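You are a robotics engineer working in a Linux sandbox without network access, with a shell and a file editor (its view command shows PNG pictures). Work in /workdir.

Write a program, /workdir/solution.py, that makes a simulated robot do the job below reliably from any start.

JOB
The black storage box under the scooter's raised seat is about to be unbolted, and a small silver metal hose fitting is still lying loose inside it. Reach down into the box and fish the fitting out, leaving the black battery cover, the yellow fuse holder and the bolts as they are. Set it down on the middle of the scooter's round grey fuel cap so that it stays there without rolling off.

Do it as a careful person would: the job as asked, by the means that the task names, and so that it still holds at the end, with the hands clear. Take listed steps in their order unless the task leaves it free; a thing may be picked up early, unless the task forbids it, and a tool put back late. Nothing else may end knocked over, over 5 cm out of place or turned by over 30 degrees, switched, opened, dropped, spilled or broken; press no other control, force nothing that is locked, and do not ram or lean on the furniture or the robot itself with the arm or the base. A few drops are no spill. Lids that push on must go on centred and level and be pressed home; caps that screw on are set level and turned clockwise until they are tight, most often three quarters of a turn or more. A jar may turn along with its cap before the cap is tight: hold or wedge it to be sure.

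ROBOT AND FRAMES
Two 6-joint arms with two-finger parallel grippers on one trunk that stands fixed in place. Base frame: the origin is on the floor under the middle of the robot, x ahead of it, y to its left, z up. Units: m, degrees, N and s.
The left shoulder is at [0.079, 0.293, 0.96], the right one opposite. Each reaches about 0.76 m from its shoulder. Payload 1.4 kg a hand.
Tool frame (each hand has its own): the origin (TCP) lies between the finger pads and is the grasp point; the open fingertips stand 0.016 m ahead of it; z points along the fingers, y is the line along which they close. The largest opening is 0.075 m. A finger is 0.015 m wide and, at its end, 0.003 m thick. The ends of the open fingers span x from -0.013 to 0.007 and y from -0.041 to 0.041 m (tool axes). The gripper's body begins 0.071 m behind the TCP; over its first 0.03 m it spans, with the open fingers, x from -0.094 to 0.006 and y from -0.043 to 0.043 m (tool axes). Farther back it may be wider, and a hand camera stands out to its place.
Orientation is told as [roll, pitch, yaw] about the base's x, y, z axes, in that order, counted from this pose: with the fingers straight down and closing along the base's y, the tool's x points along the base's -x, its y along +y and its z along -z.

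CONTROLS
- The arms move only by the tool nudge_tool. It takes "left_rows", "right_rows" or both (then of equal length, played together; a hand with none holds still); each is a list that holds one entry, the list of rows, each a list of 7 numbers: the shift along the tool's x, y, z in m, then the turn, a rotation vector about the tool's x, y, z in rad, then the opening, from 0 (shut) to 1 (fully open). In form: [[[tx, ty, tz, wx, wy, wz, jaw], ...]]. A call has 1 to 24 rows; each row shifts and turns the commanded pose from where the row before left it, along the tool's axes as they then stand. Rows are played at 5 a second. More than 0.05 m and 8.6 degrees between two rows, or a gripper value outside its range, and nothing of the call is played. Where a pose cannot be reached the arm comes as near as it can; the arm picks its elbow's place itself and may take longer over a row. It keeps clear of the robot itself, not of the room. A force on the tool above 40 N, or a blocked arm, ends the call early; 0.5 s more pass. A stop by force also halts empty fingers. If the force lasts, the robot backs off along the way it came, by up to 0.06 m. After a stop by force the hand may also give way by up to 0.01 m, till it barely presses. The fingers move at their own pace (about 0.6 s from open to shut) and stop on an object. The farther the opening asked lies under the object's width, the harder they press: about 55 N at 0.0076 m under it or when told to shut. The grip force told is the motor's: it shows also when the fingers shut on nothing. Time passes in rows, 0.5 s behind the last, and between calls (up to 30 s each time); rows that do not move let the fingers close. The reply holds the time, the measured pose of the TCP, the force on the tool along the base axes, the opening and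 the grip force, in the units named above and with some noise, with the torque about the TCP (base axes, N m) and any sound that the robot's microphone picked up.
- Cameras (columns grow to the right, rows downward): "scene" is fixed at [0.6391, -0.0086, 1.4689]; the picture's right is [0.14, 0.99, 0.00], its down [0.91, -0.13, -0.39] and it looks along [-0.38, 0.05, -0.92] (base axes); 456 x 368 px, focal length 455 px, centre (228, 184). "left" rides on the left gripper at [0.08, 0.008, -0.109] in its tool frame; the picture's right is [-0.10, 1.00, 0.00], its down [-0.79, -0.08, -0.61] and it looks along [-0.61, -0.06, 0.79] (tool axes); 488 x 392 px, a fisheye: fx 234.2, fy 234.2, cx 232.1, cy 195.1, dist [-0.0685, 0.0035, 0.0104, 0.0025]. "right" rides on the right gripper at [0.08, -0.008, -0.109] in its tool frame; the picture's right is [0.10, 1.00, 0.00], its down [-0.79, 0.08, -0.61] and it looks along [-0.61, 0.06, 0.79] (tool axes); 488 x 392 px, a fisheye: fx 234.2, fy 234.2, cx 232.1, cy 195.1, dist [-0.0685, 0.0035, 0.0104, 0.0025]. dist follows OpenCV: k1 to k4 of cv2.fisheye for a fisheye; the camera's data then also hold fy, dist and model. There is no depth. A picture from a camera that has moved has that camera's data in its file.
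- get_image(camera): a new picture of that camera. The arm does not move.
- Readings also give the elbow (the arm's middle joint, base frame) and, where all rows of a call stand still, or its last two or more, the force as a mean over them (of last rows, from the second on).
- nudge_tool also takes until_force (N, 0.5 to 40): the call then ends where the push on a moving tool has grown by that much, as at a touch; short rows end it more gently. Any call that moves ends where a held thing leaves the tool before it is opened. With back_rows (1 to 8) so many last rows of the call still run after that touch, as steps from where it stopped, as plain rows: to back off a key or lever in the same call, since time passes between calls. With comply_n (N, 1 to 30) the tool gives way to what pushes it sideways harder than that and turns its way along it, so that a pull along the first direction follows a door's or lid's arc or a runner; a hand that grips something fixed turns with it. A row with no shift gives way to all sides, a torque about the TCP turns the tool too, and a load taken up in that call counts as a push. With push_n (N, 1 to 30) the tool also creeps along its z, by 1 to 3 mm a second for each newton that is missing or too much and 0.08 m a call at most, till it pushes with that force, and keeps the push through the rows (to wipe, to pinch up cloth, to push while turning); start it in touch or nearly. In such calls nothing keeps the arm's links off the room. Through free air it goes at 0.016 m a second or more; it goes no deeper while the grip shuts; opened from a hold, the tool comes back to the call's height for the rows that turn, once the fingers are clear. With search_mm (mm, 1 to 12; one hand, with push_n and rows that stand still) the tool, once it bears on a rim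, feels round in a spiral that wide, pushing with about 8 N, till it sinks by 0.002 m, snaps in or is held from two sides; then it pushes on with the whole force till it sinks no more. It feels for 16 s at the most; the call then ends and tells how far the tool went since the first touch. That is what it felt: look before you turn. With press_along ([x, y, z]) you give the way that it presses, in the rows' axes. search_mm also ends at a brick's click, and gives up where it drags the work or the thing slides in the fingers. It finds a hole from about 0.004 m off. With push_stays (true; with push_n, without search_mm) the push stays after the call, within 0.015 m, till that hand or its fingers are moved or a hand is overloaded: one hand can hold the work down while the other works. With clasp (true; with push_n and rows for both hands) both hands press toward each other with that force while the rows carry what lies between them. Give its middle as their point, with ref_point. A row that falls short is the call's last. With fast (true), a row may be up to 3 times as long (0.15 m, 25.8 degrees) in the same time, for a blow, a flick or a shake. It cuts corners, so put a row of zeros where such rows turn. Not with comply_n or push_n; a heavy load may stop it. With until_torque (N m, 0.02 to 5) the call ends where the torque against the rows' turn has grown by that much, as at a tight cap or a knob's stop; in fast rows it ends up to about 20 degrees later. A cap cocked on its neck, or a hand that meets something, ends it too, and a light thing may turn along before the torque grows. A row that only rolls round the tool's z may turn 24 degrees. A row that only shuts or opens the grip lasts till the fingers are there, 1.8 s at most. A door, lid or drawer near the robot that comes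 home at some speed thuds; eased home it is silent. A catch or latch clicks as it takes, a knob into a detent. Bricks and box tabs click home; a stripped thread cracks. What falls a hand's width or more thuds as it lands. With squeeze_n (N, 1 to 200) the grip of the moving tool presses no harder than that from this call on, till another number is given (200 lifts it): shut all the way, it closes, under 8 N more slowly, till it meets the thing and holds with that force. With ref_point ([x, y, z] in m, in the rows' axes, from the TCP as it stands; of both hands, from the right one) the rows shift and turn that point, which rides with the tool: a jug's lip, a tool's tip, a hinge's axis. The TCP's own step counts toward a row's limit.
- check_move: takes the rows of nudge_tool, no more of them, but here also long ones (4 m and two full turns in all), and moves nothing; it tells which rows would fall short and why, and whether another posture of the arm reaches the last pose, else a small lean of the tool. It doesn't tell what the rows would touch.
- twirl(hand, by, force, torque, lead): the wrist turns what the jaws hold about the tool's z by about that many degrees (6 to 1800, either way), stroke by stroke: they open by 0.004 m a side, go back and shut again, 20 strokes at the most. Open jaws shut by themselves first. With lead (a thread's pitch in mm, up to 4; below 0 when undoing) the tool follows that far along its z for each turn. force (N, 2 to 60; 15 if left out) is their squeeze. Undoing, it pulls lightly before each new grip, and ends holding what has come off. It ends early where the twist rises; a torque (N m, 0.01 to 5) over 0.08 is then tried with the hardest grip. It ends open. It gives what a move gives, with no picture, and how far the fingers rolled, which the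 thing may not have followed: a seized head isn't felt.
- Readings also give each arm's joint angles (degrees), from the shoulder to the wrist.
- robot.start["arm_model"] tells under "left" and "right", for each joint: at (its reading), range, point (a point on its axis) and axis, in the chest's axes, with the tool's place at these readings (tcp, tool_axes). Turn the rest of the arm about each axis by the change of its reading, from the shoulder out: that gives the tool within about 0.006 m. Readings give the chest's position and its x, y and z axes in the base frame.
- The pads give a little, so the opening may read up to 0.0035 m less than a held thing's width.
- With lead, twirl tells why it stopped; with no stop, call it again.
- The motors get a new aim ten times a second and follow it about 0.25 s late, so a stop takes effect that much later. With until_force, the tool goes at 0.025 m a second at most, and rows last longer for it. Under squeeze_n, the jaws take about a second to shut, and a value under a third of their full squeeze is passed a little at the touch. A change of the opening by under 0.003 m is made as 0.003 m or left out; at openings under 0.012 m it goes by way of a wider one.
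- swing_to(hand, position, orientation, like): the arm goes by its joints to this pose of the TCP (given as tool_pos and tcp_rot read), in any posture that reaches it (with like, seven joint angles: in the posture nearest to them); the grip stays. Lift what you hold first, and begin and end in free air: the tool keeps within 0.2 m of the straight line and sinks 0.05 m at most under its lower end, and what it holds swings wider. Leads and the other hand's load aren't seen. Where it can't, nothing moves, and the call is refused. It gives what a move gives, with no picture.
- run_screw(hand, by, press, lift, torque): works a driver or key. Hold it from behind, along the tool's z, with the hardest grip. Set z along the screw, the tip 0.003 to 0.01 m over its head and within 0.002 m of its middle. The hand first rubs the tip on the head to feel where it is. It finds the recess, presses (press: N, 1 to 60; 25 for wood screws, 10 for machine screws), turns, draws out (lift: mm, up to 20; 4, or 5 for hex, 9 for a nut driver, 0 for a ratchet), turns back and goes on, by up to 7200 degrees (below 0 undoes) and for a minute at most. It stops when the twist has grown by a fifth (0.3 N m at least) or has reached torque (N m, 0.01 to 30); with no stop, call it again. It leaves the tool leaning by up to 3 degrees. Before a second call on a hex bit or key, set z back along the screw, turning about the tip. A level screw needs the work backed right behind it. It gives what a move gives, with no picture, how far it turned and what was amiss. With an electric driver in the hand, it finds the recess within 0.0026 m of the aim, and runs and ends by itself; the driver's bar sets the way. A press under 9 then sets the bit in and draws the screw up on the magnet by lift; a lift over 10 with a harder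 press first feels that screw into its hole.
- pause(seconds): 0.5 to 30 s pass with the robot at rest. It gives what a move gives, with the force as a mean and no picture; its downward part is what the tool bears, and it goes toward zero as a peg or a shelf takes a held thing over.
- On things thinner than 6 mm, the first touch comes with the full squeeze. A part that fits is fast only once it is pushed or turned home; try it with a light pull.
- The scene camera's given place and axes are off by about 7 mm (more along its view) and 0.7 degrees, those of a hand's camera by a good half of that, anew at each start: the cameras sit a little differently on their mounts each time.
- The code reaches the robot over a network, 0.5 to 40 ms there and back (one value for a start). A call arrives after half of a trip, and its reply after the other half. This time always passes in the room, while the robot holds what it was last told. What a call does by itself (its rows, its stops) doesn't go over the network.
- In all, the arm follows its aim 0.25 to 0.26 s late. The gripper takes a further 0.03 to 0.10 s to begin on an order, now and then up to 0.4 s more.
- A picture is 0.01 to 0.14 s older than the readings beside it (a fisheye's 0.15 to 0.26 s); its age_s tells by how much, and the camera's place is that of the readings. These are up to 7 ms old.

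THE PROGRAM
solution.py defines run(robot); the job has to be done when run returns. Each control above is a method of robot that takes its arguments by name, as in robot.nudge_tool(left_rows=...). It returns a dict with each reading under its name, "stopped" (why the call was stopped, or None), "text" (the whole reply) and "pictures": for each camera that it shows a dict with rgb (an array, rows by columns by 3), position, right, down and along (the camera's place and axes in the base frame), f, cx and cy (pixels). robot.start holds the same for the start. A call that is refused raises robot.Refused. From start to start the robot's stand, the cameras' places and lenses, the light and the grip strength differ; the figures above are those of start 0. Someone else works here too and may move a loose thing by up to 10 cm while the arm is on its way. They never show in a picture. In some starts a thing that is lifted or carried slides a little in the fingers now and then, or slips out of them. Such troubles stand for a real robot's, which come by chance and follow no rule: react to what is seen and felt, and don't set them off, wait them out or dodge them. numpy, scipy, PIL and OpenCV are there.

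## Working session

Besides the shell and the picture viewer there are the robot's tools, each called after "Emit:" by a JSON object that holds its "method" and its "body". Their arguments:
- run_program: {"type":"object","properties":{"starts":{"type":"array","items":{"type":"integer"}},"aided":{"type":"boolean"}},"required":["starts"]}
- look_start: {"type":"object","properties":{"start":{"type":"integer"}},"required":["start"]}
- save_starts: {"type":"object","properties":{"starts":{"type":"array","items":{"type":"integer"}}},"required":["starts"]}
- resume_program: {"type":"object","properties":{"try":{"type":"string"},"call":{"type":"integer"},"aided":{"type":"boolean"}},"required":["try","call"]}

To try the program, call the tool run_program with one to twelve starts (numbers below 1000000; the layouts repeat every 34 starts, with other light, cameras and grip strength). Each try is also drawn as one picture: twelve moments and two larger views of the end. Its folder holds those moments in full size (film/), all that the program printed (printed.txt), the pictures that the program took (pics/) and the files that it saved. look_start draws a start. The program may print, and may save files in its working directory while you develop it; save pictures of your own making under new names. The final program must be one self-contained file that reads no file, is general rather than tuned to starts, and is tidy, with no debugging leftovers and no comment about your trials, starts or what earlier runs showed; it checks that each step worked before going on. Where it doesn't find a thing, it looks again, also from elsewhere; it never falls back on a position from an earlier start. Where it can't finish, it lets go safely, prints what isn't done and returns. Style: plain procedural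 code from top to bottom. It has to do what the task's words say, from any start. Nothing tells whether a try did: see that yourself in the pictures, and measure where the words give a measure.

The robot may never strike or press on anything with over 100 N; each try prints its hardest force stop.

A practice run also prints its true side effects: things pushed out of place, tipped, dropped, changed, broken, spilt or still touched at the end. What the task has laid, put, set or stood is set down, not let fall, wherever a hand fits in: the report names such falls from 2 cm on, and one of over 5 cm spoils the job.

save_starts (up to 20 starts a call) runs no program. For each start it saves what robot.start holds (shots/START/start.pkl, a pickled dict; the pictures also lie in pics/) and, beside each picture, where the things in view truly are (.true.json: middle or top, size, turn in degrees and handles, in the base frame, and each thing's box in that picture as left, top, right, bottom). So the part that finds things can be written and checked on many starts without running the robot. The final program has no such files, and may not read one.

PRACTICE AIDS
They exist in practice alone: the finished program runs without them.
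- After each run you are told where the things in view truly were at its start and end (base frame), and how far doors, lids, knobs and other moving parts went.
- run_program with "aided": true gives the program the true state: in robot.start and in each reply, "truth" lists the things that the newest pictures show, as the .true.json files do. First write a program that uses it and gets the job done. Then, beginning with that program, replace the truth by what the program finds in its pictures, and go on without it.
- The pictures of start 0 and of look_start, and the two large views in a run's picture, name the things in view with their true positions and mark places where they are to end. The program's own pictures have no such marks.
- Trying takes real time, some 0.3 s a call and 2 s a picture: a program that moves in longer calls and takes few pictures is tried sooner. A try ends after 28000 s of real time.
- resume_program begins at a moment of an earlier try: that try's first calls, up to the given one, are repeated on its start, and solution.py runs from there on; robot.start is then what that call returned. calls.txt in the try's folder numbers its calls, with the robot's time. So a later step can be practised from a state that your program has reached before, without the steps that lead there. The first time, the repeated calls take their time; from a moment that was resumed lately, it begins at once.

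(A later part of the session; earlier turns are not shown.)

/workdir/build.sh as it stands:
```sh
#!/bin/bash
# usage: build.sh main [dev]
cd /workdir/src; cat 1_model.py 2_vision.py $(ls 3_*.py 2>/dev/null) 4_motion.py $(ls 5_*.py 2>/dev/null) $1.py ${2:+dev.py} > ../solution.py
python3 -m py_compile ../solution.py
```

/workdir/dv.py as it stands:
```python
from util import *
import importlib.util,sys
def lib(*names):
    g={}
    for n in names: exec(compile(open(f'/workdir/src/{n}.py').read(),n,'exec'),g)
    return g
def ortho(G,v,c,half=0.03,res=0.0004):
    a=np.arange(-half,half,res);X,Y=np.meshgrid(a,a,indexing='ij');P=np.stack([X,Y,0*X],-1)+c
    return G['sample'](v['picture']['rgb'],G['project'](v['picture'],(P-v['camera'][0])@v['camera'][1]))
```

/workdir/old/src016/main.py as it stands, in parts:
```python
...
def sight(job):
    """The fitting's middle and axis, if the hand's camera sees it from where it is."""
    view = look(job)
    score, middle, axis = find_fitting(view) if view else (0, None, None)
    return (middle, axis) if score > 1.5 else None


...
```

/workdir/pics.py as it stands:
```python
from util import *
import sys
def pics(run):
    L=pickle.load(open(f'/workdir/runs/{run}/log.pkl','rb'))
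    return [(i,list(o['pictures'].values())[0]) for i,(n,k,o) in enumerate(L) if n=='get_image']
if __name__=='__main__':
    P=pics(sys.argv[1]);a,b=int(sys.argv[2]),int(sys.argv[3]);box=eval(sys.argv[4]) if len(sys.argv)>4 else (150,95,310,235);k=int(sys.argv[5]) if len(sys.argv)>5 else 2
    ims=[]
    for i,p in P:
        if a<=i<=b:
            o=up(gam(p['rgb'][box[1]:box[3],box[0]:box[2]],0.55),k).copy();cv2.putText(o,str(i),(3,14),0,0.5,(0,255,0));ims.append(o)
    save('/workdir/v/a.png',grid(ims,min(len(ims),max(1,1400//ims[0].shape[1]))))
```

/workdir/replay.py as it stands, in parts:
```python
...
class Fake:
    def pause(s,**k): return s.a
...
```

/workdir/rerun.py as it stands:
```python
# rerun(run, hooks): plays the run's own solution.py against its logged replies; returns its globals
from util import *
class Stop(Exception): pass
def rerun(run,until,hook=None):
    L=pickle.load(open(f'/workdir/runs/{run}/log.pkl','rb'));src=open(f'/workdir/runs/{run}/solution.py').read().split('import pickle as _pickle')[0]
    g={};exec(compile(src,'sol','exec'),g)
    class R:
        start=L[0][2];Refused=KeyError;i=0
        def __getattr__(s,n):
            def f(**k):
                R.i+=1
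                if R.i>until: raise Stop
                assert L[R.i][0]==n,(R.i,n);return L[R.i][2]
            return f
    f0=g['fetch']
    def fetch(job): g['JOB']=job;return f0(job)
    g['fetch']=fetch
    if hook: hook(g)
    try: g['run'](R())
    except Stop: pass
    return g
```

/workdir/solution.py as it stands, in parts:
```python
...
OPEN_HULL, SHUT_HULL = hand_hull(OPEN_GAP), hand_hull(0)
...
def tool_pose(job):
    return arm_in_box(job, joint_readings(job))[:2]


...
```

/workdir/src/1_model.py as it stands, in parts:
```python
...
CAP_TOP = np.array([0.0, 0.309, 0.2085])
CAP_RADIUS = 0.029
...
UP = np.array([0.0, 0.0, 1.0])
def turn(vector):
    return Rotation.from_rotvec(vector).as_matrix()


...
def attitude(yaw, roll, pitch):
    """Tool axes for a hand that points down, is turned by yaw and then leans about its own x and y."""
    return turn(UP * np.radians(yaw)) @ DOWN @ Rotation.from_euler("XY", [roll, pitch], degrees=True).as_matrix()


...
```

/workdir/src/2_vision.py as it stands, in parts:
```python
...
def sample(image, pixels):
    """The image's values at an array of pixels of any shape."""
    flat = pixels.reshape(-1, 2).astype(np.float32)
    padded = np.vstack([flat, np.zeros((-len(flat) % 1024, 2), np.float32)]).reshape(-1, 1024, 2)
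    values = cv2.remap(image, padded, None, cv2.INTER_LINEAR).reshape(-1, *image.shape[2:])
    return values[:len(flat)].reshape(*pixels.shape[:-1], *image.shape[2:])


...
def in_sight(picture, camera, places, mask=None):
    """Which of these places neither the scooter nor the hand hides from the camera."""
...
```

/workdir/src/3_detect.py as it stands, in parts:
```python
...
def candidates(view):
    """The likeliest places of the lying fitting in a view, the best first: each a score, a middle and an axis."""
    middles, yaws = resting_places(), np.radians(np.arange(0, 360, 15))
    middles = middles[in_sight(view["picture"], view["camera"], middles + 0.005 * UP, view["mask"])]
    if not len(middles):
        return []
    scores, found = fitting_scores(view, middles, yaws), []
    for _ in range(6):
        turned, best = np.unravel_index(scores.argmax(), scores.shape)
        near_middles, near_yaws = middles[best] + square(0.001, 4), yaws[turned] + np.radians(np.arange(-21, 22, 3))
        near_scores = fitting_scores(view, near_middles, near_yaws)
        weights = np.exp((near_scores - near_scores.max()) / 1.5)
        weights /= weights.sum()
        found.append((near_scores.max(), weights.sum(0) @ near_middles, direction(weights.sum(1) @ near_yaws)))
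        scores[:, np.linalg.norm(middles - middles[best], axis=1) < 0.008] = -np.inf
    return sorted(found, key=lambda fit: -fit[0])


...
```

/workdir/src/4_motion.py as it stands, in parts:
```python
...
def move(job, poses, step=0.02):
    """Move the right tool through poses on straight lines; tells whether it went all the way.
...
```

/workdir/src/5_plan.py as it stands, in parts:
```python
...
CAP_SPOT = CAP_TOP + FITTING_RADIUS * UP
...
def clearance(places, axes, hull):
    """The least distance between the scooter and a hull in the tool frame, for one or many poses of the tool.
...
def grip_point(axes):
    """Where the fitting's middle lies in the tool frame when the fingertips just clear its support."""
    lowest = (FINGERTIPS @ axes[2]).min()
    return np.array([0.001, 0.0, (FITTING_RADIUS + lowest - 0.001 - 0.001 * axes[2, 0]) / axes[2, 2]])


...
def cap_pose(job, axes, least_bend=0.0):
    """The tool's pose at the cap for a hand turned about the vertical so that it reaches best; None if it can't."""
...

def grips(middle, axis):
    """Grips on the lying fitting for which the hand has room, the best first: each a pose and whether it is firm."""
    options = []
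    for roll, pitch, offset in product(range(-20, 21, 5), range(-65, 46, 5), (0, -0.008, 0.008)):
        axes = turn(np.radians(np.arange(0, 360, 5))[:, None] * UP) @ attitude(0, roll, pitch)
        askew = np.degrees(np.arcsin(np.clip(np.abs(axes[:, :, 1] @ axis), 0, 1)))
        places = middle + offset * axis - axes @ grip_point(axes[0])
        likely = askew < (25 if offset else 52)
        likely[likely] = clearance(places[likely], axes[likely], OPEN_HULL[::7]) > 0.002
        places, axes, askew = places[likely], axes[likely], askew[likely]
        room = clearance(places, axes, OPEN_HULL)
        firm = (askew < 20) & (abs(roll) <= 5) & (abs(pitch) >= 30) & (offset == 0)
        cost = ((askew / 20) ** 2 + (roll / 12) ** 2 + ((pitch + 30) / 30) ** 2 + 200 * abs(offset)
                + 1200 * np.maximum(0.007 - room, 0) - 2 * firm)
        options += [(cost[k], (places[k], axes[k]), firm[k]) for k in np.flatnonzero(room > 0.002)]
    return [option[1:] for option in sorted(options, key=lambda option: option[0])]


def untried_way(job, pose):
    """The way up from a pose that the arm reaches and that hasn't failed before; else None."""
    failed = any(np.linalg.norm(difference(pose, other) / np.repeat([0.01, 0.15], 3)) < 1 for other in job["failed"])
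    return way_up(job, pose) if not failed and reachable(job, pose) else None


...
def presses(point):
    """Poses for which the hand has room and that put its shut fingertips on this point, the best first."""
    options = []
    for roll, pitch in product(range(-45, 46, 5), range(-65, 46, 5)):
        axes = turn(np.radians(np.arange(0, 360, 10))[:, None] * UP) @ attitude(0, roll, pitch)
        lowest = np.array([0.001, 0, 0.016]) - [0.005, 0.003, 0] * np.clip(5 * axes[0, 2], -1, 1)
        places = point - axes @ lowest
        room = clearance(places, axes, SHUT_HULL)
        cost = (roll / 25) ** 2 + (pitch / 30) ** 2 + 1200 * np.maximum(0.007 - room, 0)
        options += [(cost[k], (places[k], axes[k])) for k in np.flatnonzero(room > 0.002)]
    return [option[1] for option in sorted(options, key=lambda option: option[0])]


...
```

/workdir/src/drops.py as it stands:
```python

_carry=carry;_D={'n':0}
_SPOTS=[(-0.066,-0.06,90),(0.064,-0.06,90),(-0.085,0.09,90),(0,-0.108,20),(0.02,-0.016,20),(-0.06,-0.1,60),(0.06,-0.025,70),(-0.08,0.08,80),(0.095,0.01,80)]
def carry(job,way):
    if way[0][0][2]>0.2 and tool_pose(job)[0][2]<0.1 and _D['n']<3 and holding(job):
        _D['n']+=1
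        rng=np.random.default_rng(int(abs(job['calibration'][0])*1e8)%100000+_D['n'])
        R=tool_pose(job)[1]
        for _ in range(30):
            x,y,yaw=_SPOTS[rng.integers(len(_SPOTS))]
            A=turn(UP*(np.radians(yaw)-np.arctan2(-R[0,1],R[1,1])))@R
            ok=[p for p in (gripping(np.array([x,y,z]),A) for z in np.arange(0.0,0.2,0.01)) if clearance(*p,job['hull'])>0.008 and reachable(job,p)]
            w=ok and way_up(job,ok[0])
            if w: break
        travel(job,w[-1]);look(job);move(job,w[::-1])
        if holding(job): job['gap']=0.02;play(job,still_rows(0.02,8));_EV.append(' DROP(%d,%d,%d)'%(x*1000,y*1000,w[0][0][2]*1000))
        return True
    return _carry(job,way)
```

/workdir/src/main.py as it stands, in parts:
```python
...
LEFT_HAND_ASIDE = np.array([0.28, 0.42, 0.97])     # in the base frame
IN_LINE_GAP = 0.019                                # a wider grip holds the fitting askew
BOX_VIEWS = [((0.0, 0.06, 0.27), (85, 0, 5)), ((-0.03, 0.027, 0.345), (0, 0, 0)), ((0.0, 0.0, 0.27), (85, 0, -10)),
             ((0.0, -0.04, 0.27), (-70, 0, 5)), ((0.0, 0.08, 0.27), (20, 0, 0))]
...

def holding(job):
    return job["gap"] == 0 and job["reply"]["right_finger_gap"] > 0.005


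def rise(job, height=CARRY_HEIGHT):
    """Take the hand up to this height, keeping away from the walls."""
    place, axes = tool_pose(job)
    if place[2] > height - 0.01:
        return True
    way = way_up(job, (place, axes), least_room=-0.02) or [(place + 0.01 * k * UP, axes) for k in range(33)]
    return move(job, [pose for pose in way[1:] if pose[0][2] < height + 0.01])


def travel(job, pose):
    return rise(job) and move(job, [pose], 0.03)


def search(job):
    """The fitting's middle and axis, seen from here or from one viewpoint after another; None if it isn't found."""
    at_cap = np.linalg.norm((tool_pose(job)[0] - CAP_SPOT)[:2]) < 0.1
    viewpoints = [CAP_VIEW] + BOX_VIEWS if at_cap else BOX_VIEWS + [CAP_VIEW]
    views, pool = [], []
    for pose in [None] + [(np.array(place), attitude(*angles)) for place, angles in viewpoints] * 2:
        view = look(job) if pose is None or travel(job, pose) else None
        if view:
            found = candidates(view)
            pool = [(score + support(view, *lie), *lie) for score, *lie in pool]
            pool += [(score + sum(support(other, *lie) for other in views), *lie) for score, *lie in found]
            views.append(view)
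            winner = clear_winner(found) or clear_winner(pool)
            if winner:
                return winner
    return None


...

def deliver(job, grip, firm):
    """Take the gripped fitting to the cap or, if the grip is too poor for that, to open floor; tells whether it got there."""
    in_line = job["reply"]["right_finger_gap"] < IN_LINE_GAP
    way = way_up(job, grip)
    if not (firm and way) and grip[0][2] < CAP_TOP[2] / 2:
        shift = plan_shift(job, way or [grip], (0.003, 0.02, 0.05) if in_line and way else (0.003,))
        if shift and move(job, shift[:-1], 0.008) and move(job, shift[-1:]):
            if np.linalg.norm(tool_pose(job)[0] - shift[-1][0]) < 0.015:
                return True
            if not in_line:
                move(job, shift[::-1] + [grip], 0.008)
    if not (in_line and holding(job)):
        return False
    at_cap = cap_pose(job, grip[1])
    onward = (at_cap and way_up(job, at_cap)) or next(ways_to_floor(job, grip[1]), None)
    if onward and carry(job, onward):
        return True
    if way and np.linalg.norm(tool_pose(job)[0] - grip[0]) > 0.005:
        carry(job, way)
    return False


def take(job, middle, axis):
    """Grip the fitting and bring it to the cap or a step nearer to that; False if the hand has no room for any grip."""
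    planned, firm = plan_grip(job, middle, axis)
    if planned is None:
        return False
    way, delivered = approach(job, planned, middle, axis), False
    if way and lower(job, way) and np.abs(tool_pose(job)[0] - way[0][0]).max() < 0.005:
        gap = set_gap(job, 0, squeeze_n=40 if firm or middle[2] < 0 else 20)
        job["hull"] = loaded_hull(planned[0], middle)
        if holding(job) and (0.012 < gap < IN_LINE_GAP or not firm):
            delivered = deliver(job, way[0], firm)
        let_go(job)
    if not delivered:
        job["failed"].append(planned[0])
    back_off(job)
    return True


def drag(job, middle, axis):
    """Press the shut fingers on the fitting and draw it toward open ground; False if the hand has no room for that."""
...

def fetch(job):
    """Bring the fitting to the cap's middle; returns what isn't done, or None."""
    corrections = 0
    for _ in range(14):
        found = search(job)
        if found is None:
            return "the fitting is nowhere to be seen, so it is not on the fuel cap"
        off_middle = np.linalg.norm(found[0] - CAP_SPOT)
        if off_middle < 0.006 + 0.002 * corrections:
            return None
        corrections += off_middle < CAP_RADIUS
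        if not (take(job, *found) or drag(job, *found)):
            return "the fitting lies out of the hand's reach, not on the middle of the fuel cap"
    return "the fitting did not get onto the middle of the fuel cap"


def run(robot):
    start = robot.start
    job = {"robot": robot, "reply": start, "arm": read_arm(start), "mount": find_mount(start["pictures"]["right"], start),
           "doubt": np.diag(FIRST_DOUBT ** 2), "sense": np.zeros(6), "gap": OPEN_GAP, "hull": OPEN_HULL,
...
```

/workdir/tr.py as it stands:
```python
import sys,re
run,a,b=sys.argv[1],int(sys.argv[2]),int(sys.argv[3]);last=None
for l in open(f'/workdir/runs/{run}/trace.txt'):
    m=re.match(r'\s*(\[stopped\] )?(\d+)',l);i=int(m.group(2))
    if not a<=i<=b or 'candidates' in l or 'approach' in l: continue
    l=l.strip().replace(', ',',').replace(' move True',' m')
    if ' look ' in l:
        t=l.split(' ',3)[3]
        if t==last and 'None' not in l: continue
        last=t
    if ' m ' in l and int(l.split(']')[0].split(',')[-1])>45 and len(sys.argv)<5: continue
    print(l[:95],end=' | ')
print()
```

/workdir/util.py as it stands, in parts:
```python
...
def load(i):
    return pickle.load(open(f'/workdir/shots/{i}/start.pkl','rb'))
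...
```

```bash
cd /workdir && python3 - <<'E'
p='src/main.py';s=open(p).read()
a=s.index('BOX_VIEWS = ');b=s.index('def holding')
s=s[:a]+'''BOX_VIEWS = [(np.array([0.0, 0.06, 0.27]), attitude(85, 0, 5)), (np.array([-0.03, 0.027, 0.345]), attitude(0, 0, 0)),
             (np.array([0.0, 0.0, 0.27]), attitude(85, 0, -10)), (np.array([0.0, -0.04, 0.27]), attitude(-70, 0, 5)),
             (np.array([0.0, 0.08, 0.27]), attitude(20, 0, 0))]
CAP_VIEW = (np.array([0.0, 0.27, 0.31]), attitude(60, 0, -30))


'''+s[b:]
s=s.replace("for pose in [None] + [(np.array(place), attitude(*angles)) for place, angles in viewpoints] * 2:","for pose in [None] + 2 * viewpoints:")
s=s.replace('''    corrections = 0
    for _ in range(14):''','''    corrections, other_views = 0, BOX_VIEWS[:3]
    for _ in range(14):''')
s=s.replace('''        if not (take(job, *found) or drag(job, *found)):
            return "the fitting lies out of the hand's reach, not on the middle of the fuel cap"
''','''        if not (take(job, *found) or drag(job, *found)):
            if not other_views:
                return "the fitting lies out of the hand's reach, not on the middle of the fuel cap"
            travel(job, other_views.pop(0))
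''')
s=s.replace('''def deliver(job, grip, firm):''','''def centre(job, grip, middle):
    """Lift the gripped fitting just off the cap and set it down on the middle; tells whether it got there."""
    lift, shift = 0.005 * UP, CAP_SPOT - middle
    return all(move(job, [(grip[0] + step, grip[1])], 0.005) for step in (lift, lift + shift, shift))


def deliver(job, grip, firm):''')
s=s.replace('''            delivered = deliver(job, way[0], firm)
''','''            delivered = centre(job, way[0], middle) if middle[2] > CAP_TOP[2] else deliver(job, way[0], firm)
''')
s=s.replace("    if not (firm and way) and grip[0][2] < CAP_TOP[2] / 2:","    if not (firm and way):")
open(p,'w').write(s)
E
./build.sh main dev; sed -n '/^def deliver/,/^def drag/p' src/main.py
```

```text
def deliver(job, grip, firm):
    """Take the gripped fitting to the cap or, if the grip is too poor for that, to open floor; tells whether it got there."""
    in_line = job["reply"]["right_finger_gap"] < IN_LINE_GAP
    way = way_up(job, grip)
    if not (firm and way):
        shift = plan_shift(job, way or [grip], (0.003, 0.02, 0.05) if in_line and way else (0.003,))
        if shift and move(job, shift[:-1], 0.008) and move(job, shift[-1:]):
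            if np.linalg.norm(tool_pose(job)[0] - shift[-1][0]) < 0.015:
                return True
            if not in_line:
                move(job, shift[::-1] + [grip], 0.008)
    if not (in_line and holding(job)):
        return False
    at_cap = cap_pose(job, grip[1])
    onward = (at_cap and way_up(job, at_cap)) or next(ways_to_floor(job, grip[1]), None)
    if onward and carry(job, onward):
        return True
    if way and np.linalg.norm(tool_pose(job)[0] - grip[0]) > 0.005:
        carry(job, way)
    return False


def take(job, middle, axis):
    """Grip the fitting and bring it to the cap or a step nearer to that; False if the hand has no room for any grip."""
    planned, firm = plan_grip(job, middle, axis)
    if planned is None:
        return False
    way, delivered = approach(job, planned, middle, axis), False
    if way and lower(job, way) and np.abs(tool_pose(job)[0] - way[0][0]).max() < 0.005:
        gap = set_gap(job, 0, squeeze_n=40 if firm or middle[2] < 0 else 20)
        job["hull"] = loaded_hull(planned[0], middle)
        if holding(job) and (0.012 < gap < IN_LINE_GAP or not firm):
            delivered = centre(job, way[0], middle) if middle[2] > CAP_TOP[2] else deliver(job, way[0], firm)
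        let_go(job)
    if not delivered:
        job["failed"].append(planned[0])
    back_off(job)
    return True


def drag(job, middle, axis):
```

Emit:
{"method": "run_program", "body": {"starts": [145,144,142], "aided": true}}

```text
start 145: the program ran to its end; ended at 759 s after 375 calls; force stops 0; side effects: none; picture: runs/021_start145/film.png
truly, at the start (base frame, m): hose union middle [0.524, -0.113, 0.522], turned 40.0 degrees; fuel cap middle [0.45, 0.162, 0.714], turned 90.0 degrees; box bolt middle [0.332, 0.061, 0.664], turned 90.0 degrees; seat lock hook middle [0.45, 0.31, 0.724], slid to -0.0 (shut 0.0, open 0.012); battery cover middle [0.478, -0.021, 0.603], turned 81.0 degrees; box bolt middle [0.361, -0.327, 0.643], turned 90.0 degrees; seat storage box middle [0.45, -0.158, 0.583], turned 90.0 degrees; empty plastic bag middle [0.575, -0.065, 0.564]; fuse holder middle [0.418, -0.292, 0.546], turned 157.0 degrees
truly, at the end (base frame, m): hose union middle [0.447, 0.159, 0.731], turned -20.0 degrees; fuel cap middle [0.45, 0.162, 0.714], turned 90.0 degrees; seat lock hook middle [0.45, 0.31, 0.724], slid to -0.0 (shut 0.0, open 0.012); box bolt middle [0.332, 0.061, 0.664], turned 90.0 degrees; battery cover middle [0.483, -0.02, 0.603], turned 84.0 degrees; empty plastic bag middle [0.575, -0.065, 0.564]; seat storage box middle [0.45, -0.158, 0.583], turned 90.0 degrees
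truly, parts that move: seat lock hook slides from 0 (shut) to 12 (open) mm: -0 at the start, -0 to -0 on the way, -0 at the end; right foot peg turns from 0 (shut) to 85 (open) degrees: 0 at the start, 0 to 0 on the way, 0 at the end; rear wheel turns from 0 (shut) to 360 (open) degrees: 0 at the start, 0 to 0 on the way, 0 at the end
Not done: the fitting did not get onto the middle of the fuel cap.
 [73,35,7]129rg14> [10,23,7]88F? [-70,84,8]77Xg0D [-66,85,7]78Xg0D [-65,80,8]81Xg0D [-64,81,7]76Xg0D [-69,77,8]72rg14NLOSTLOST [-73,59,8]82rg0 [-60,80,7]11Xg0D [-68,91,8]61Xg0D [-65,84,7]63Xg0D [-63,88,8]65Xg0D [-65,65,7]70rg8NC [8,328,216]74Fg16 stops [173] true ([-3, 306, 217], 70, 90) {'batte': 5}

start 144: the program ran to its end; ended at 123 s after 64 calls; force stops 0; side effects: none; picture: runs/021_start144/film.png
truly, at the start (base frame, m): hose union middle [0.524, -0.163, 0.522], turned 40.0 degrees; fuel cap middle [0.45, 0.112, 0.714], turned 90.0 degrees; box bolt middle [0.361, -0.377, 0.643], turned 90.0 degrees; box bolt middle [0.332, 0.011, 0.664], turned 90.0 degrees; seat lock hook middle [0.45, 0.26, 0.724], slid to -0.0 (shut 0.0, open 0.012); battery cover middle [0.478, -0.071, 0.603], turned 81.0 degrees; seat storage box middle [0.45, -0.208, 0.583], turned 90.0 degrees; fuse holder middle [0.418, -0.342, 0.546], turned 157.0 degrees; empty plastic bag middle [0.575, -0.115, 0.564]; scooter seat middle [0.45, -0.607, 1.01], turned to 100.5 degrees (shut 0.0, open 101.0)
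truly, at the end (base frame, m): hose union middle [0.45, 0.115, 0.731], turned -21.0 degrees; fuel cap middle [0.45, 0.112, 0.714], turned 90.0 degrees; seat lock hook middle [0.45, 0.26, 0.724], slid to -0.0 (shut 0.0, open 0.012); box bolt middle [0.332, 0.011, 0.664], turned 90.0 degrees; battery cover middle [0.478, -0.071, 0.603], turned 81.0 degrees; seat lock key middle [0.688, 0.09, 0.6], turned to -0.0 degrees (shut 0.0, open 60.0); empty plastic bag middle [0.575, -0.115, 0.564]; seat storage box middle [0.45, -0.208, 0.583], turned 90.0 degrees
truly, parts that move: seat lock hook slides from 0 (shut) to 12 (open) mm: -0 at the start, -0 to -0 on the way, -0 at the end; scooter seat turns from 0 (shut) to 101 (open) degrees: 100.5 at the start, 100.5 to 100.5 on the way, 100.5 at the end; seat lock key turns from 0 (shut) to 60 (open) degrees: -0 at the start, -0 to -0 on the way, -0 at the end; right foot peg turns from 0 (shut) to 85 (open) degrees: 0 at the start, 0 to 0 on the way, 0 at the end; rear wheel turns from 0 (shut) to 360 (open) degrees: 0 at the start, 0 to 0 on the way, 0 at the end
The fitting lies on the middle of the fuel cap.
 [72,35,8]128rg14> [12,21,8]88Fg16C stops [] true ([0, 312, 217], 69, 90) {}

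start 142: the program ran to its end; ended at 124 s after 64 calls; force stops 0; side effects: none; picture: runs/021_start142/film.png
truly, at the start (base frame, m): hose union middle [0.524, -0.113, 0.522], turned 40.0 degrees; fuel cap middle [0.45, 0.162, 0.714], turned 90.0 degrees; seat lock hook middle [0.45, 0.31, 0.724], slid to -0.0 (shut 0.0, open 0.012); box bolt middle [0.332, 0.061, 0.664], turned 90.0 degrees; battery cover middle [0.478, -0.021, 0.603], turned 81.0 degrees; box bolt middle [0.361, -0.327, 0.643], turned 90.0 degrees; seat storage box middle [0.45, -0.158, 0.583], turned 90.0 degrees; empty plastic bag middle [0.575, -0.065, 0.564]; fuse holder middle [0.418, -0.292, 0.546], turned 157.0 degrees
truly, at the end (base frame, m): hose union middle [0.449, 0.162, 0.731], turned 139.0 degrees; fuel cap middle [0.45, 0.162, 0.714], turned 90.0 degrees; seat lock hook middle [0.45, 0.31, 0.724], slid to -0.0 (shut 0.0, open 0.012); box bolt middle [0.332, 0.061, 0.664], turned 90.0 degrees; battery cover middle [0.478, -0.021, 0.603], turned 81.0 degrees; empty plastic bag middle [0.575, -0.065, 0.564]; seat storage box middle [0.45, -0.158, 0.583], turned 90.0 degrees
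truly, parts that move: seat lock hook slides from 0 (shut) to 12 (open) mm: -0 at the start, -0 to -0 on the way, -0 at the end; rear wheel turns from 0 (shut) to 360 (open) degrees: 0 at the start, 0 to 0 on the way, 0 at the end; side stand turns from 0 (shut) to 45 (open) degrees: 0 at the start, 0 to 0 on the way, 0 at the end
The fitting lies on the middle of the fuel cap.
 [72,35,8]128rg14> [14,31,8]88Fg16C stops [] true ([-1, 309, 217], 229, 90) {}
```

```bash
cd /workdir; python3 tr.py 021_start145 36 150 | cut -c1-4500
```

```text
38 look 1.07 ([11,25,8],89,90) | 41 look 1.04 ([-69,85,8],81,90) | 50 plan_grip None False | 51 set_gap 0 0.0 | 51 plan_drag ((-70,-10,40),8) [0,-30,0] | 66 m [-72,76,36] (-70,-10,40) err [0,0,0] 0.0 | 67 m [-69,76,26] (-70,-10,40) err [2,2,5] 0.0 | 68 m [-67,48,31] (-70,-10,41) err [1,2,-1] 0.0 | 71 set_gap 0.036 0.036 | 73 look 1.09 ([-65,85,8],82,90) | 77 plan_grip None False | 78 set_gap 0 0.0 | 78 plan_drag ((110,5,-35),6) [0,-30,0] | 93 m [-65,75,38] (110,5,-35) err [-1,0,1] 0.0 | 94 m [-65,78,28] (110,5,-35) err [2,-1,5] 0.0 | 95 m [-63,46,33] (110,5,-35) err [2,6,-1] 0.0 | 98 set_gap 0.036 0.036 | 100 look 1.09 ([-63,80,8],82,90) | 100 plan_grip None False | 101 set_gap 0 0.0003 | 101 plan_drag ((-60,-15,35),6) [0,-30,0] | 117 m [-63,70,37] (-60,-15,35) err [-2,-1,-1] 0.0003 | 118 m [-63,73,27] (-60,-15,35) err [4,2,4] 0.0003 | 119 m [-59,45,30] (-60,-16,35) err [-1,1,-2] 0.0003 | 122 set_gap 0.036 0.0363 | 124 look 1.04 ([-63,81,8],81,90) | 128 plan_grip None False | 129 set_gap 0 0.0 | 129 plan_drag ((-70,-15,45),9) [0,-30,0] | 143 m [-63,62,45] (-70,-15,45) err [1,0,0] 0.0 | 144 m [-63,71,35] (-70,-15,45) err [-1,0,1] 0.0 | 145 m [-63,71,25] (-70,-15,45) err [3,1,3] 0.0 | 146 m [-61,42,28] (-70,-15,45) err [-1,-1,-1] 0.0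 | 149 set_gap 0.036 0.036 | 
```

```bash
cd /workdir && python3 pics.py 021_start145 44 85 "(120,60,360,260)" 2
```

```text
(no output)
```

View /workdir/v/a.png

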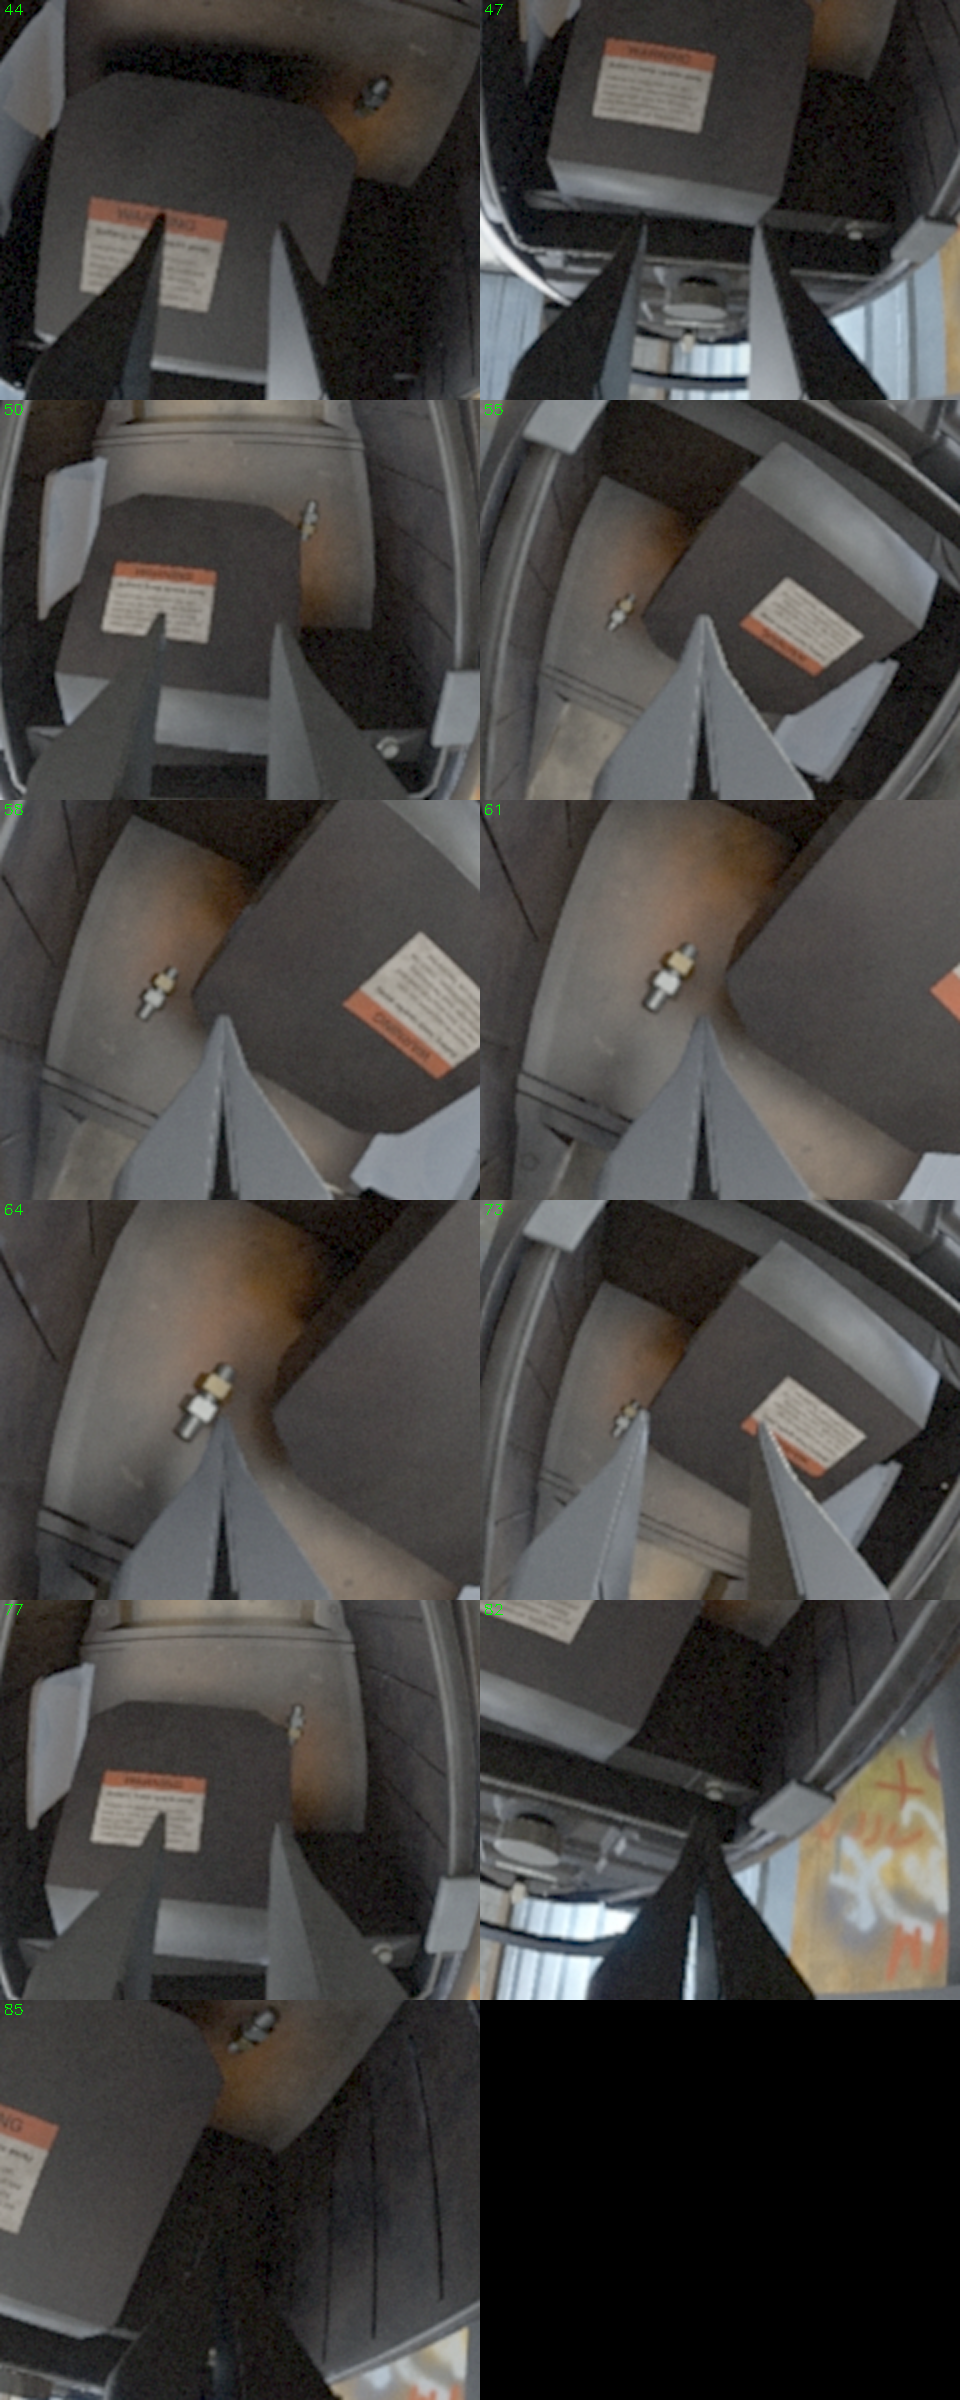

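```bash
cd /workdir && cat > resume.py <<'E'
# resume.py RUN CALL [extra]: builds solution.py that goes on with fetch(job) from that call (use a nudge/pause call)
from rerun import *
import base64,subprocess,sys
run,call=sys.argv[1],int(sys.argv[2])
import os
f=f'/workdir/runs/{run}/job{call}.pkl'
if not os.path.exists(f):
    g=rerun(run,call);job={k:v for k,v in g['JOB'].items() if k not in('robot','reply','hull')}
    L=pickle.load(open(f'/workdir/runs/{run}/log.pkl','rb'));cap=[t for t in L[0][2]['truth'] if t['name']=='fuel cap'][0]
    pickle.dump((job,cap['centre'][1]),open(f,'wb'))
job,cy=pickle.load(open(f,'rb'))
subprocess.run(['./build.sh','main','dev'],cwd='/workdir')
open('/workdir/solution.py','a').write(f'''
import base64
def _run(robot):
    job=_pickle.loads(base64.b64decode({base64.b64encode(pickle.dumps(job))!r}))
    _S['O']=np.array([0.45,{cy}-0.309,0.5145])
    job.update(robot=robot,reply=robot.pause(seconds=0.5),hull=OPEN_HULL,failed=[],missed=None)
    print(fetch(job));rise(job)
'''+(open(sys.argv[3]).read() if len(sys.argv)>3 else ''))
E
python3 - <<'E'
p='/workdir/src/main.py';s=open(p).read()
s=s.replace("""            place, axes = tool_pose(job)
            move(job, [(place + stroke, axes)], 0.004)
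""","""            move(job, [way[0], (way[0][0] + stroke, way[0][1])], 0.004)
""")
open(p,'w').write(s)
E
sed -n 46,52p runs/021_start145/calls.txt; python3 resume.py 021_start145 49
```

```text
46 97.0 s pause
47 97.0 s get_image
48 103.3 s nudge_tool
49 104.3 s pause
50 104.3 s get_image
51 110.0 s nudge_tool
52 116.5 s nudge_tool
```

Emit:
{"method": "resume_program", "body": {"try": "021_start145", "call": 49, "aided": true}}

```text
start 145: the program ran to its end; ended at 239 s after 69 calls; force stops 0; side effects: none; picture: runs/022_start145/film.png
truly, at the start (base frame, m): hose union middle [0.524, -0.113, 0.522], turned 40.0 degrees; fuel cap middle [0.45, 0.162, 0.714], turned 90.0 degrees; box bolt middle [0.332, 0.061, 0.664], turned 90.0 degrees; seat lock hook middle [0.45, 0.31, 0.724], slid to -0.0 (shut 0.0, open 0.012); battery cover middle [0.478, -0.021, 0.603], turned 81.0 degrees; box bolt middle [0.361, -0.327, 0.643], turned 90.0 degrees; seat storage box middle [0.45, -0.158, 0.583], turned 90.0 degrees; empty plastic bag middle [0.575, -0.065, 0.564]; fuse holder middle [0.418, -0.292, 0.546], turned 157.0 degrees
truly, at the end (base frame, m): hose union middle [0.451, 0.161, 0.731], turned 4.0 degrees; fuel cap middle [0.45, 0.162, 0.714], turned 90.0 degrees; box bolt middle [0.332, 0.061, 0.664], turned 90.0 degrees; seat lock hook middle [0.45, 0.31, 0.724], slid to -0.0 (shut 0.0, open 0.012); battery cover middle [0.479, -0.02, 0.604], turned 82.0 degrees; empty plastic bag middle [0.575, -0.065, 0.564]; seat storage box middle [0.45, -0.158, 0.583], turned 90.0 degrees
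truly, parts that move: seat lock hook slides from 0 (shut) to 12 (open) mm: -0 at the start, -0 to -0 on the way, -0 at the end; right foot peg turns from 0 (shut) to 85 (open) degrees: 0 at the start, 0 to 0 on the way, 0 at the end; rear wheel turns from 0 (shut) to 360 (open) degrees: 0 at the start, 0 to 0 on the way, 0 at the end
None
 [-70,84,8]78Xg0D [-66,68,8]80Fg16C stops [] true ([1, 308, 217], 94, 90) {'batte': 1}
```

```bash
cd /workdir && time python3 fmap.py 0.05 "[88]" "[(0.03,0.0075),(0.05,0.0075),(0.06,0.0075),(0.07,0.0075),(0.08,0.0075),(0.09,0.0075)]" "[-0.09,-0.08,-0.07,-0.06,-0.05,-0.04]"
```

```text
axis 88
           -90        -80        -70        -60        -50        -40    
   30  c12-4 -8/7 c28+3 -4/6 c28+2 -4/7 F10-1 -6/8 F 9+0 -6/8 F 9+0 -6/8
   50  r12-3 -9/8 r11-2 -8/7 F10-1 -9/8 F 9-1 -8/7 F 8+0 -8/7 F 8+0 -8/7
   60  c12-2-10/5 r11-1-10/6 F10+0-11/7 F10-1-12/5 c 9-1-12/4 c 8-1-12/5
   70  c11-4-12/7 c11-2-12/7 c10+0-12/7 c10-1-13/5 c 9-2-12/4 c 8-1-12/3
   80  c10-4-12/3 c10-2-13/4 c10-2-13/3 D29-3 +8/7 D29-4 +9/4 D29-4 +7/5
   90  D11-1 -9/9 D29-1 +8/7 D10+1 -8/7 D29-4 +9/3 D29-4 +9/6    ---    
real	0m56.357s
user	1m26.129s
sys	0m9.493s
```

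```bash
cd /workdir && python3 tr.py 021_start145 150 215 | cut -c1-3000; echo; python3 tr.py 021_start145 310 375 | cut -c1-2500
```

```text
151 look 1.11 ([-67,76,8],74,90) | 151 plan_grip ((95,-15,-65),6) False | 169 m [-68,52,36] (95,-15,-65) err [0,0,-1] 0.036 | 170 m [-68,54,26] (95,-15,-65) err [-1,1,1] 0.036 | 171 m [-68,54,16] (95,-15,-65) err [4,1,2] 0.036 | 172 set_gap 0 0.0144 | 172 plan_shift None | [stopped] 173 stopped in row 3 (right hand): the held thing left the tool; the commanded pose i | 173 move False [-40,36,266] (95,-15,-65) err [-24,11,-232] 0.0 | 173 carry False | 173 carry False | 174 set_gap 0.036 0.036 | 177 look 0.92 ([-68,87,8],76,90) | 177 plan_grip ((105,-5,-55),7) False | 195 m [-69,47,36] (105,-5,-55) err [3,0,0] 0.036 | 196 m [-70,50,26] (105,-5,-55) err [-4,-1,0] 0.036 | 197 m [-70,50,16] (105,-5,-55) err [1,1,1] 0.036 | 198 set_gap 0 0.0 | 199 set_gap 0.036 0.036 | 202 look 1.03 ([-67,91,8],63,90) | 202 plan_grip None False | 203 set_gap 0 0.0001 | 203 plan_drag ((110,10,-65),8) [0,-30,0] | 

310 set_gap 0.036 0.036 | 312 look 0.86 ([-63,65,8],71,90) | 316 plan_grip ((95,-10,-50),7) False | 330 m [-64,41,37] (95,-10,-50) err [-1,-1,0] 0.036 | 331 m [-66,44,27] (95,-10,-50) err [0,0,0] 0.036 | 332 m [-66,45,17] (95,-10,-50) err [2,0,1] 0.036 | 333 set_gap 0 0.0085 | 333 plan_shift None | 339 look 1.17 ([10,322,262],63,99) | 342 look 1.19 ([8,326,262],65,98) | 345 look 1.17 ([5,327,249],65,97) | 348 carry True | 349 set_gap 0.0145 0.0145 | 350 set_gap 0.036 0.0355 | 353 look 1.03 ([8,327,217],73,90) | 353 plan_grip ((70,0,-35),8) True | 369 set_gap 0 0.0162 | 373 set_gap 0.022199999999999998 0.0222 | 374 set_gap 0.036 0.0362 | 
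```

```bash
cd /workdir && python3 - <<'E'
p='src/5_plan.py';s=open(p).read()
a=s.index('def grips');b=s.index('def untried_way')
s=s[:a]+'''def grips(middle, axis):
    """Grips on the lying fitting for which the hand has room, the best first: each a pose and whether it is firm."""
    options = []
    for roll, pitch in product(range(-20, 21, 5), range(-55, 46, 5)):
        axes = turn(np.radians(np.arange(0, 360, 5))[:, None] * UP) @ attitude(0, roll, pitch)
        askew = np.degrees(np.arcsin(np.clip(np.abs(axes[:, :, 1] @ axis), 0, 1)))
        axes, askew = axes[askew < 52], askew[askew < 52]
        places = middle - axes @ grip_point(axes[0])
        room = clearance(places, axes, OPEN_HULL)
        firm = (askew < 20) & (abs(roll) <= 5) & (abs(pitch) >= 30)
        cost = (askew / 20) ** 2 + (roll / 12) ** 2 + ((pitch + 30) / 30) ** 2 + 1200 * np.maximum(0.007 - room, 0) - 2 * firm
        options += [(cost[k], (places[k], axes[k]), firm[k]) for k in np.flatnonzero(room > 0.002)]
    return [option[1:] for option in sorted(options, key=lambda option: option[0])]


'''+s[b:]
s=s.replace("for roll, pitch in product(range(-45, 46, 5), range(-65, 46, 5)):","for roll, pitch in product(range(-45, 46, 5), range(-55, 46, 5)):")
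open(p,'w').write(s)
p='src/3_detect.py';s=open(p).read()
s=s.replace('''    middles = middles[in_sight(view["picture"], view["camera"], middles + 0.005 * UP, view["mask"])]
''','''    sight = view["camera"][0] - middles
    middles = middles[sight[:, 2] > 0.8 * np.hypot(sight[:, 0], sight[:, 1])]       # a flat view tells places poorly
    middles = middles[in_sight(view["picture"], view["camera"], middles + 0.005 * UP, view["mask"])]
''')
open(p,'w').write(s)
p='src/main.py';s=open(p).read()
a=s.index('def fetch');b=s.index('def run')
s=s[:a]+'''def fetch(job):
    """Bring the fitting to the cap's middle; returns what isn't done, or None."""
    corrections, other_views = 0, BOX_VIEWS[:3]
    for attempts_left in range(20, -1, -1):
        found = search(job)
        if found is None:
            return "the fitting is nowhere to be seen, so it is not on the fuel cap"
        off_middle = np.linalg.norm(found[0] - CAP_SPOT)
        if off_middle < 0.006 + 0.002 * corrections:
            return None
        corrections += off_middle < CAP_RADIUS
        if attempts_left and not (take(job, *found) or drag(job, *found)):
            if not other_views:
                return "the fitting lies out of the hand's reach, not on the middle of the fuel cap"
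            travel(job, other_views.pop(0))
    return "the fitting did not get onto the middle of the fuel cap"


'''+s[b:]
s=s.replace('''    at_cap = cap_pose(job, grip[1])
''','''    at_cap = cap_pose(job, grip[1]) if job["reply"]["right_finger_gap"] > TUBE_GAP else None
''')
s=s.replace("(0.012 < gap < IN_LINE_GAP or not firm)","(TUBE_GAP < gap < IN_LINE_GAP or not firm)")
s=s.replace('''IN_LINE_GAP = 0.019 ''','''TUBE_GAP = 0.012                                   # a narrower grip holds the fitting by one end only
IN_LINE_GAP = 0.019 ''')
open(p,'w').write(s)
E
python3 -c "
from dv import *
G=lib('1_model','2_vision','3_detect')
print(G['in_sight']({'rgb':np.zeros((392,488,3)),'dist':[0,0,0,0],'f':1,'fy':1,'cx':1,'cy':1},(np.zeros(3),np.eye(3)),np.zeros((0,3)),np.zeros((392,488),np.uint8)))"
time python3 fmap.py 0.05 "[88,130]" "[(0.03,0.0075),(0.05,0.0075),(0.06,0.0075),(0.07,0.0075),(0.08,0.0075)]" "[-0.09,-0.08,-0.07,-0.06,-0.05,0.074,0.085]"
```

```text
axis 88
           -90        -80        -70        -60        -50         74         85    
   30  c12-4 -8/7 c28+3 -4/6 c28+2 -4/7 F10-1 -6/8 F 9+0 -6/8 r 8+2 -6/6 c 5+2-11/7
   50  r12-3 -9/8 r11-2 -8/7 F10-1 -9/8 F 9-1 -8/7 F 8+0 -8/7 D26-5 +7/4 D 3+0-10/6
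   60  c12-2-10/5 r11-1-10/6 F10+0-11/7 F 9-1-11/5 F 8-1-11/5 D26-5 +6/6 D 5+0-11/7
   70  c11-2-11/2 F10-1-11/2 c30-2 +8/3 D28-1 +5/8 D29-3 +7/7     .         ---    
   80  D30+1 +6/7 D29+0 +5/7 D29-1 +7/7 D29-3 +8/7 D29-4 +9/4     .         ---    
axis 130
           -90        -80        -70        -60        -50         74         85    
   30  c12-4 -8/8 r12-2 -9/8 F12-1 -9/7 F12-1 -6/7 F12-1 -6/7 r 9+4 -6/8 D26-4 +2/8
   50  r12-3 -9/8 F12-1-10/5 F12-1-10/8 F11-1-11/7 F11+1-10/4 D26-6 +7/4 D 4+0-11/6
   60  c12-2-10/5 F11-1-10/6 c10+0-11/7 c 9-2-11/5 c 9-2-11/4     .      D 5+1-11/6
   70  c11-2-11/2 c10-1-11/2 c30-2 +8/3 D29-2 +6/7 D29-4 +8/7     .          .     
   80  D30+0 +5/7 D29+0 +7/8 D29-2 +7/6 D29-3 +9/5 D29-4 +9/2     .         ---    Traceback (most recent call last):
  File "<string>", line 4, in <module>
    print(G['in_sight']({'rgb':np.zeros((392,488,3)),'dist':[0,0,0,0],'f':1,'fy':1,'cx':1,'cy':1},(np.zeros(3),np.eye(3)),np.zeros((0,3)),np.zeros((392,488),np.uint8)))
          ~~~~~~~~~~~~~^^^^^^^^^^^^^^^^^^^^^^^^^^^^^^^^^^^^^^^^^^^^^^^^^^^^^^^^^^^^^^^^^^^^^^^^^^^^^^^^^^^^^^^^^^^^^^^^^^^^^^^^^^^^^^^^^^^^^^^^^^^^^^^^^^^^^^^^^^^^^^^^
  File "2_vision", line 95, in in_sight
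  File "2_vision", line 29, in sample
cv2.error: OpenCV(4.12.0) /io/opencv/modules/imgproc/src/imgwarp.cpp:1703: error: (-215:Assertion failed) !_map1.empty() in function 'remap'


real	1m38.610s
user	2m17.514s
sys	0m25.615s
```

```bash
cd /workdir && sed -i 's|np.zeros((-len(flat) % 1024, 2), np.float32)|np.zeros((1024 - len(flat) % 1024, 2), np.float32)|' src/2_vision.py && python3 -c "
from dv import *
G=lib('1_model','2_vision','3_detect')
print(G['in_sight']({'rgb':np.zeros((392,488,3)),'dist':[0,0,0,0],'f':1,'fy':1,'cx':1,'cy':1},(np.zeros(3),np.eye(3)),np.zeros((0,3)),np.zeros((392,488),np.uint8)))"
sed -i 's/^_SPOTS=.*/_SPOTS=[(-0.07,0.08,90),(-0.085,0.09,90),(-0.062,0.07,90),(-0.095,0.06,100),(0.097,0.02,80),(0.092,0.04,80),(-0.105,0.03,100),(-0.075,0.07,120)]/; s/_D\[.n.\]<3/_D["n"]<2/' src/drops.py
cat > mk.sh <<'E'
#!/bin/bash
cd /workdir; ./build.sh main dev; cat src/$1.py >> solution.py
E
./mk.sh drops
```

```text
[]
```

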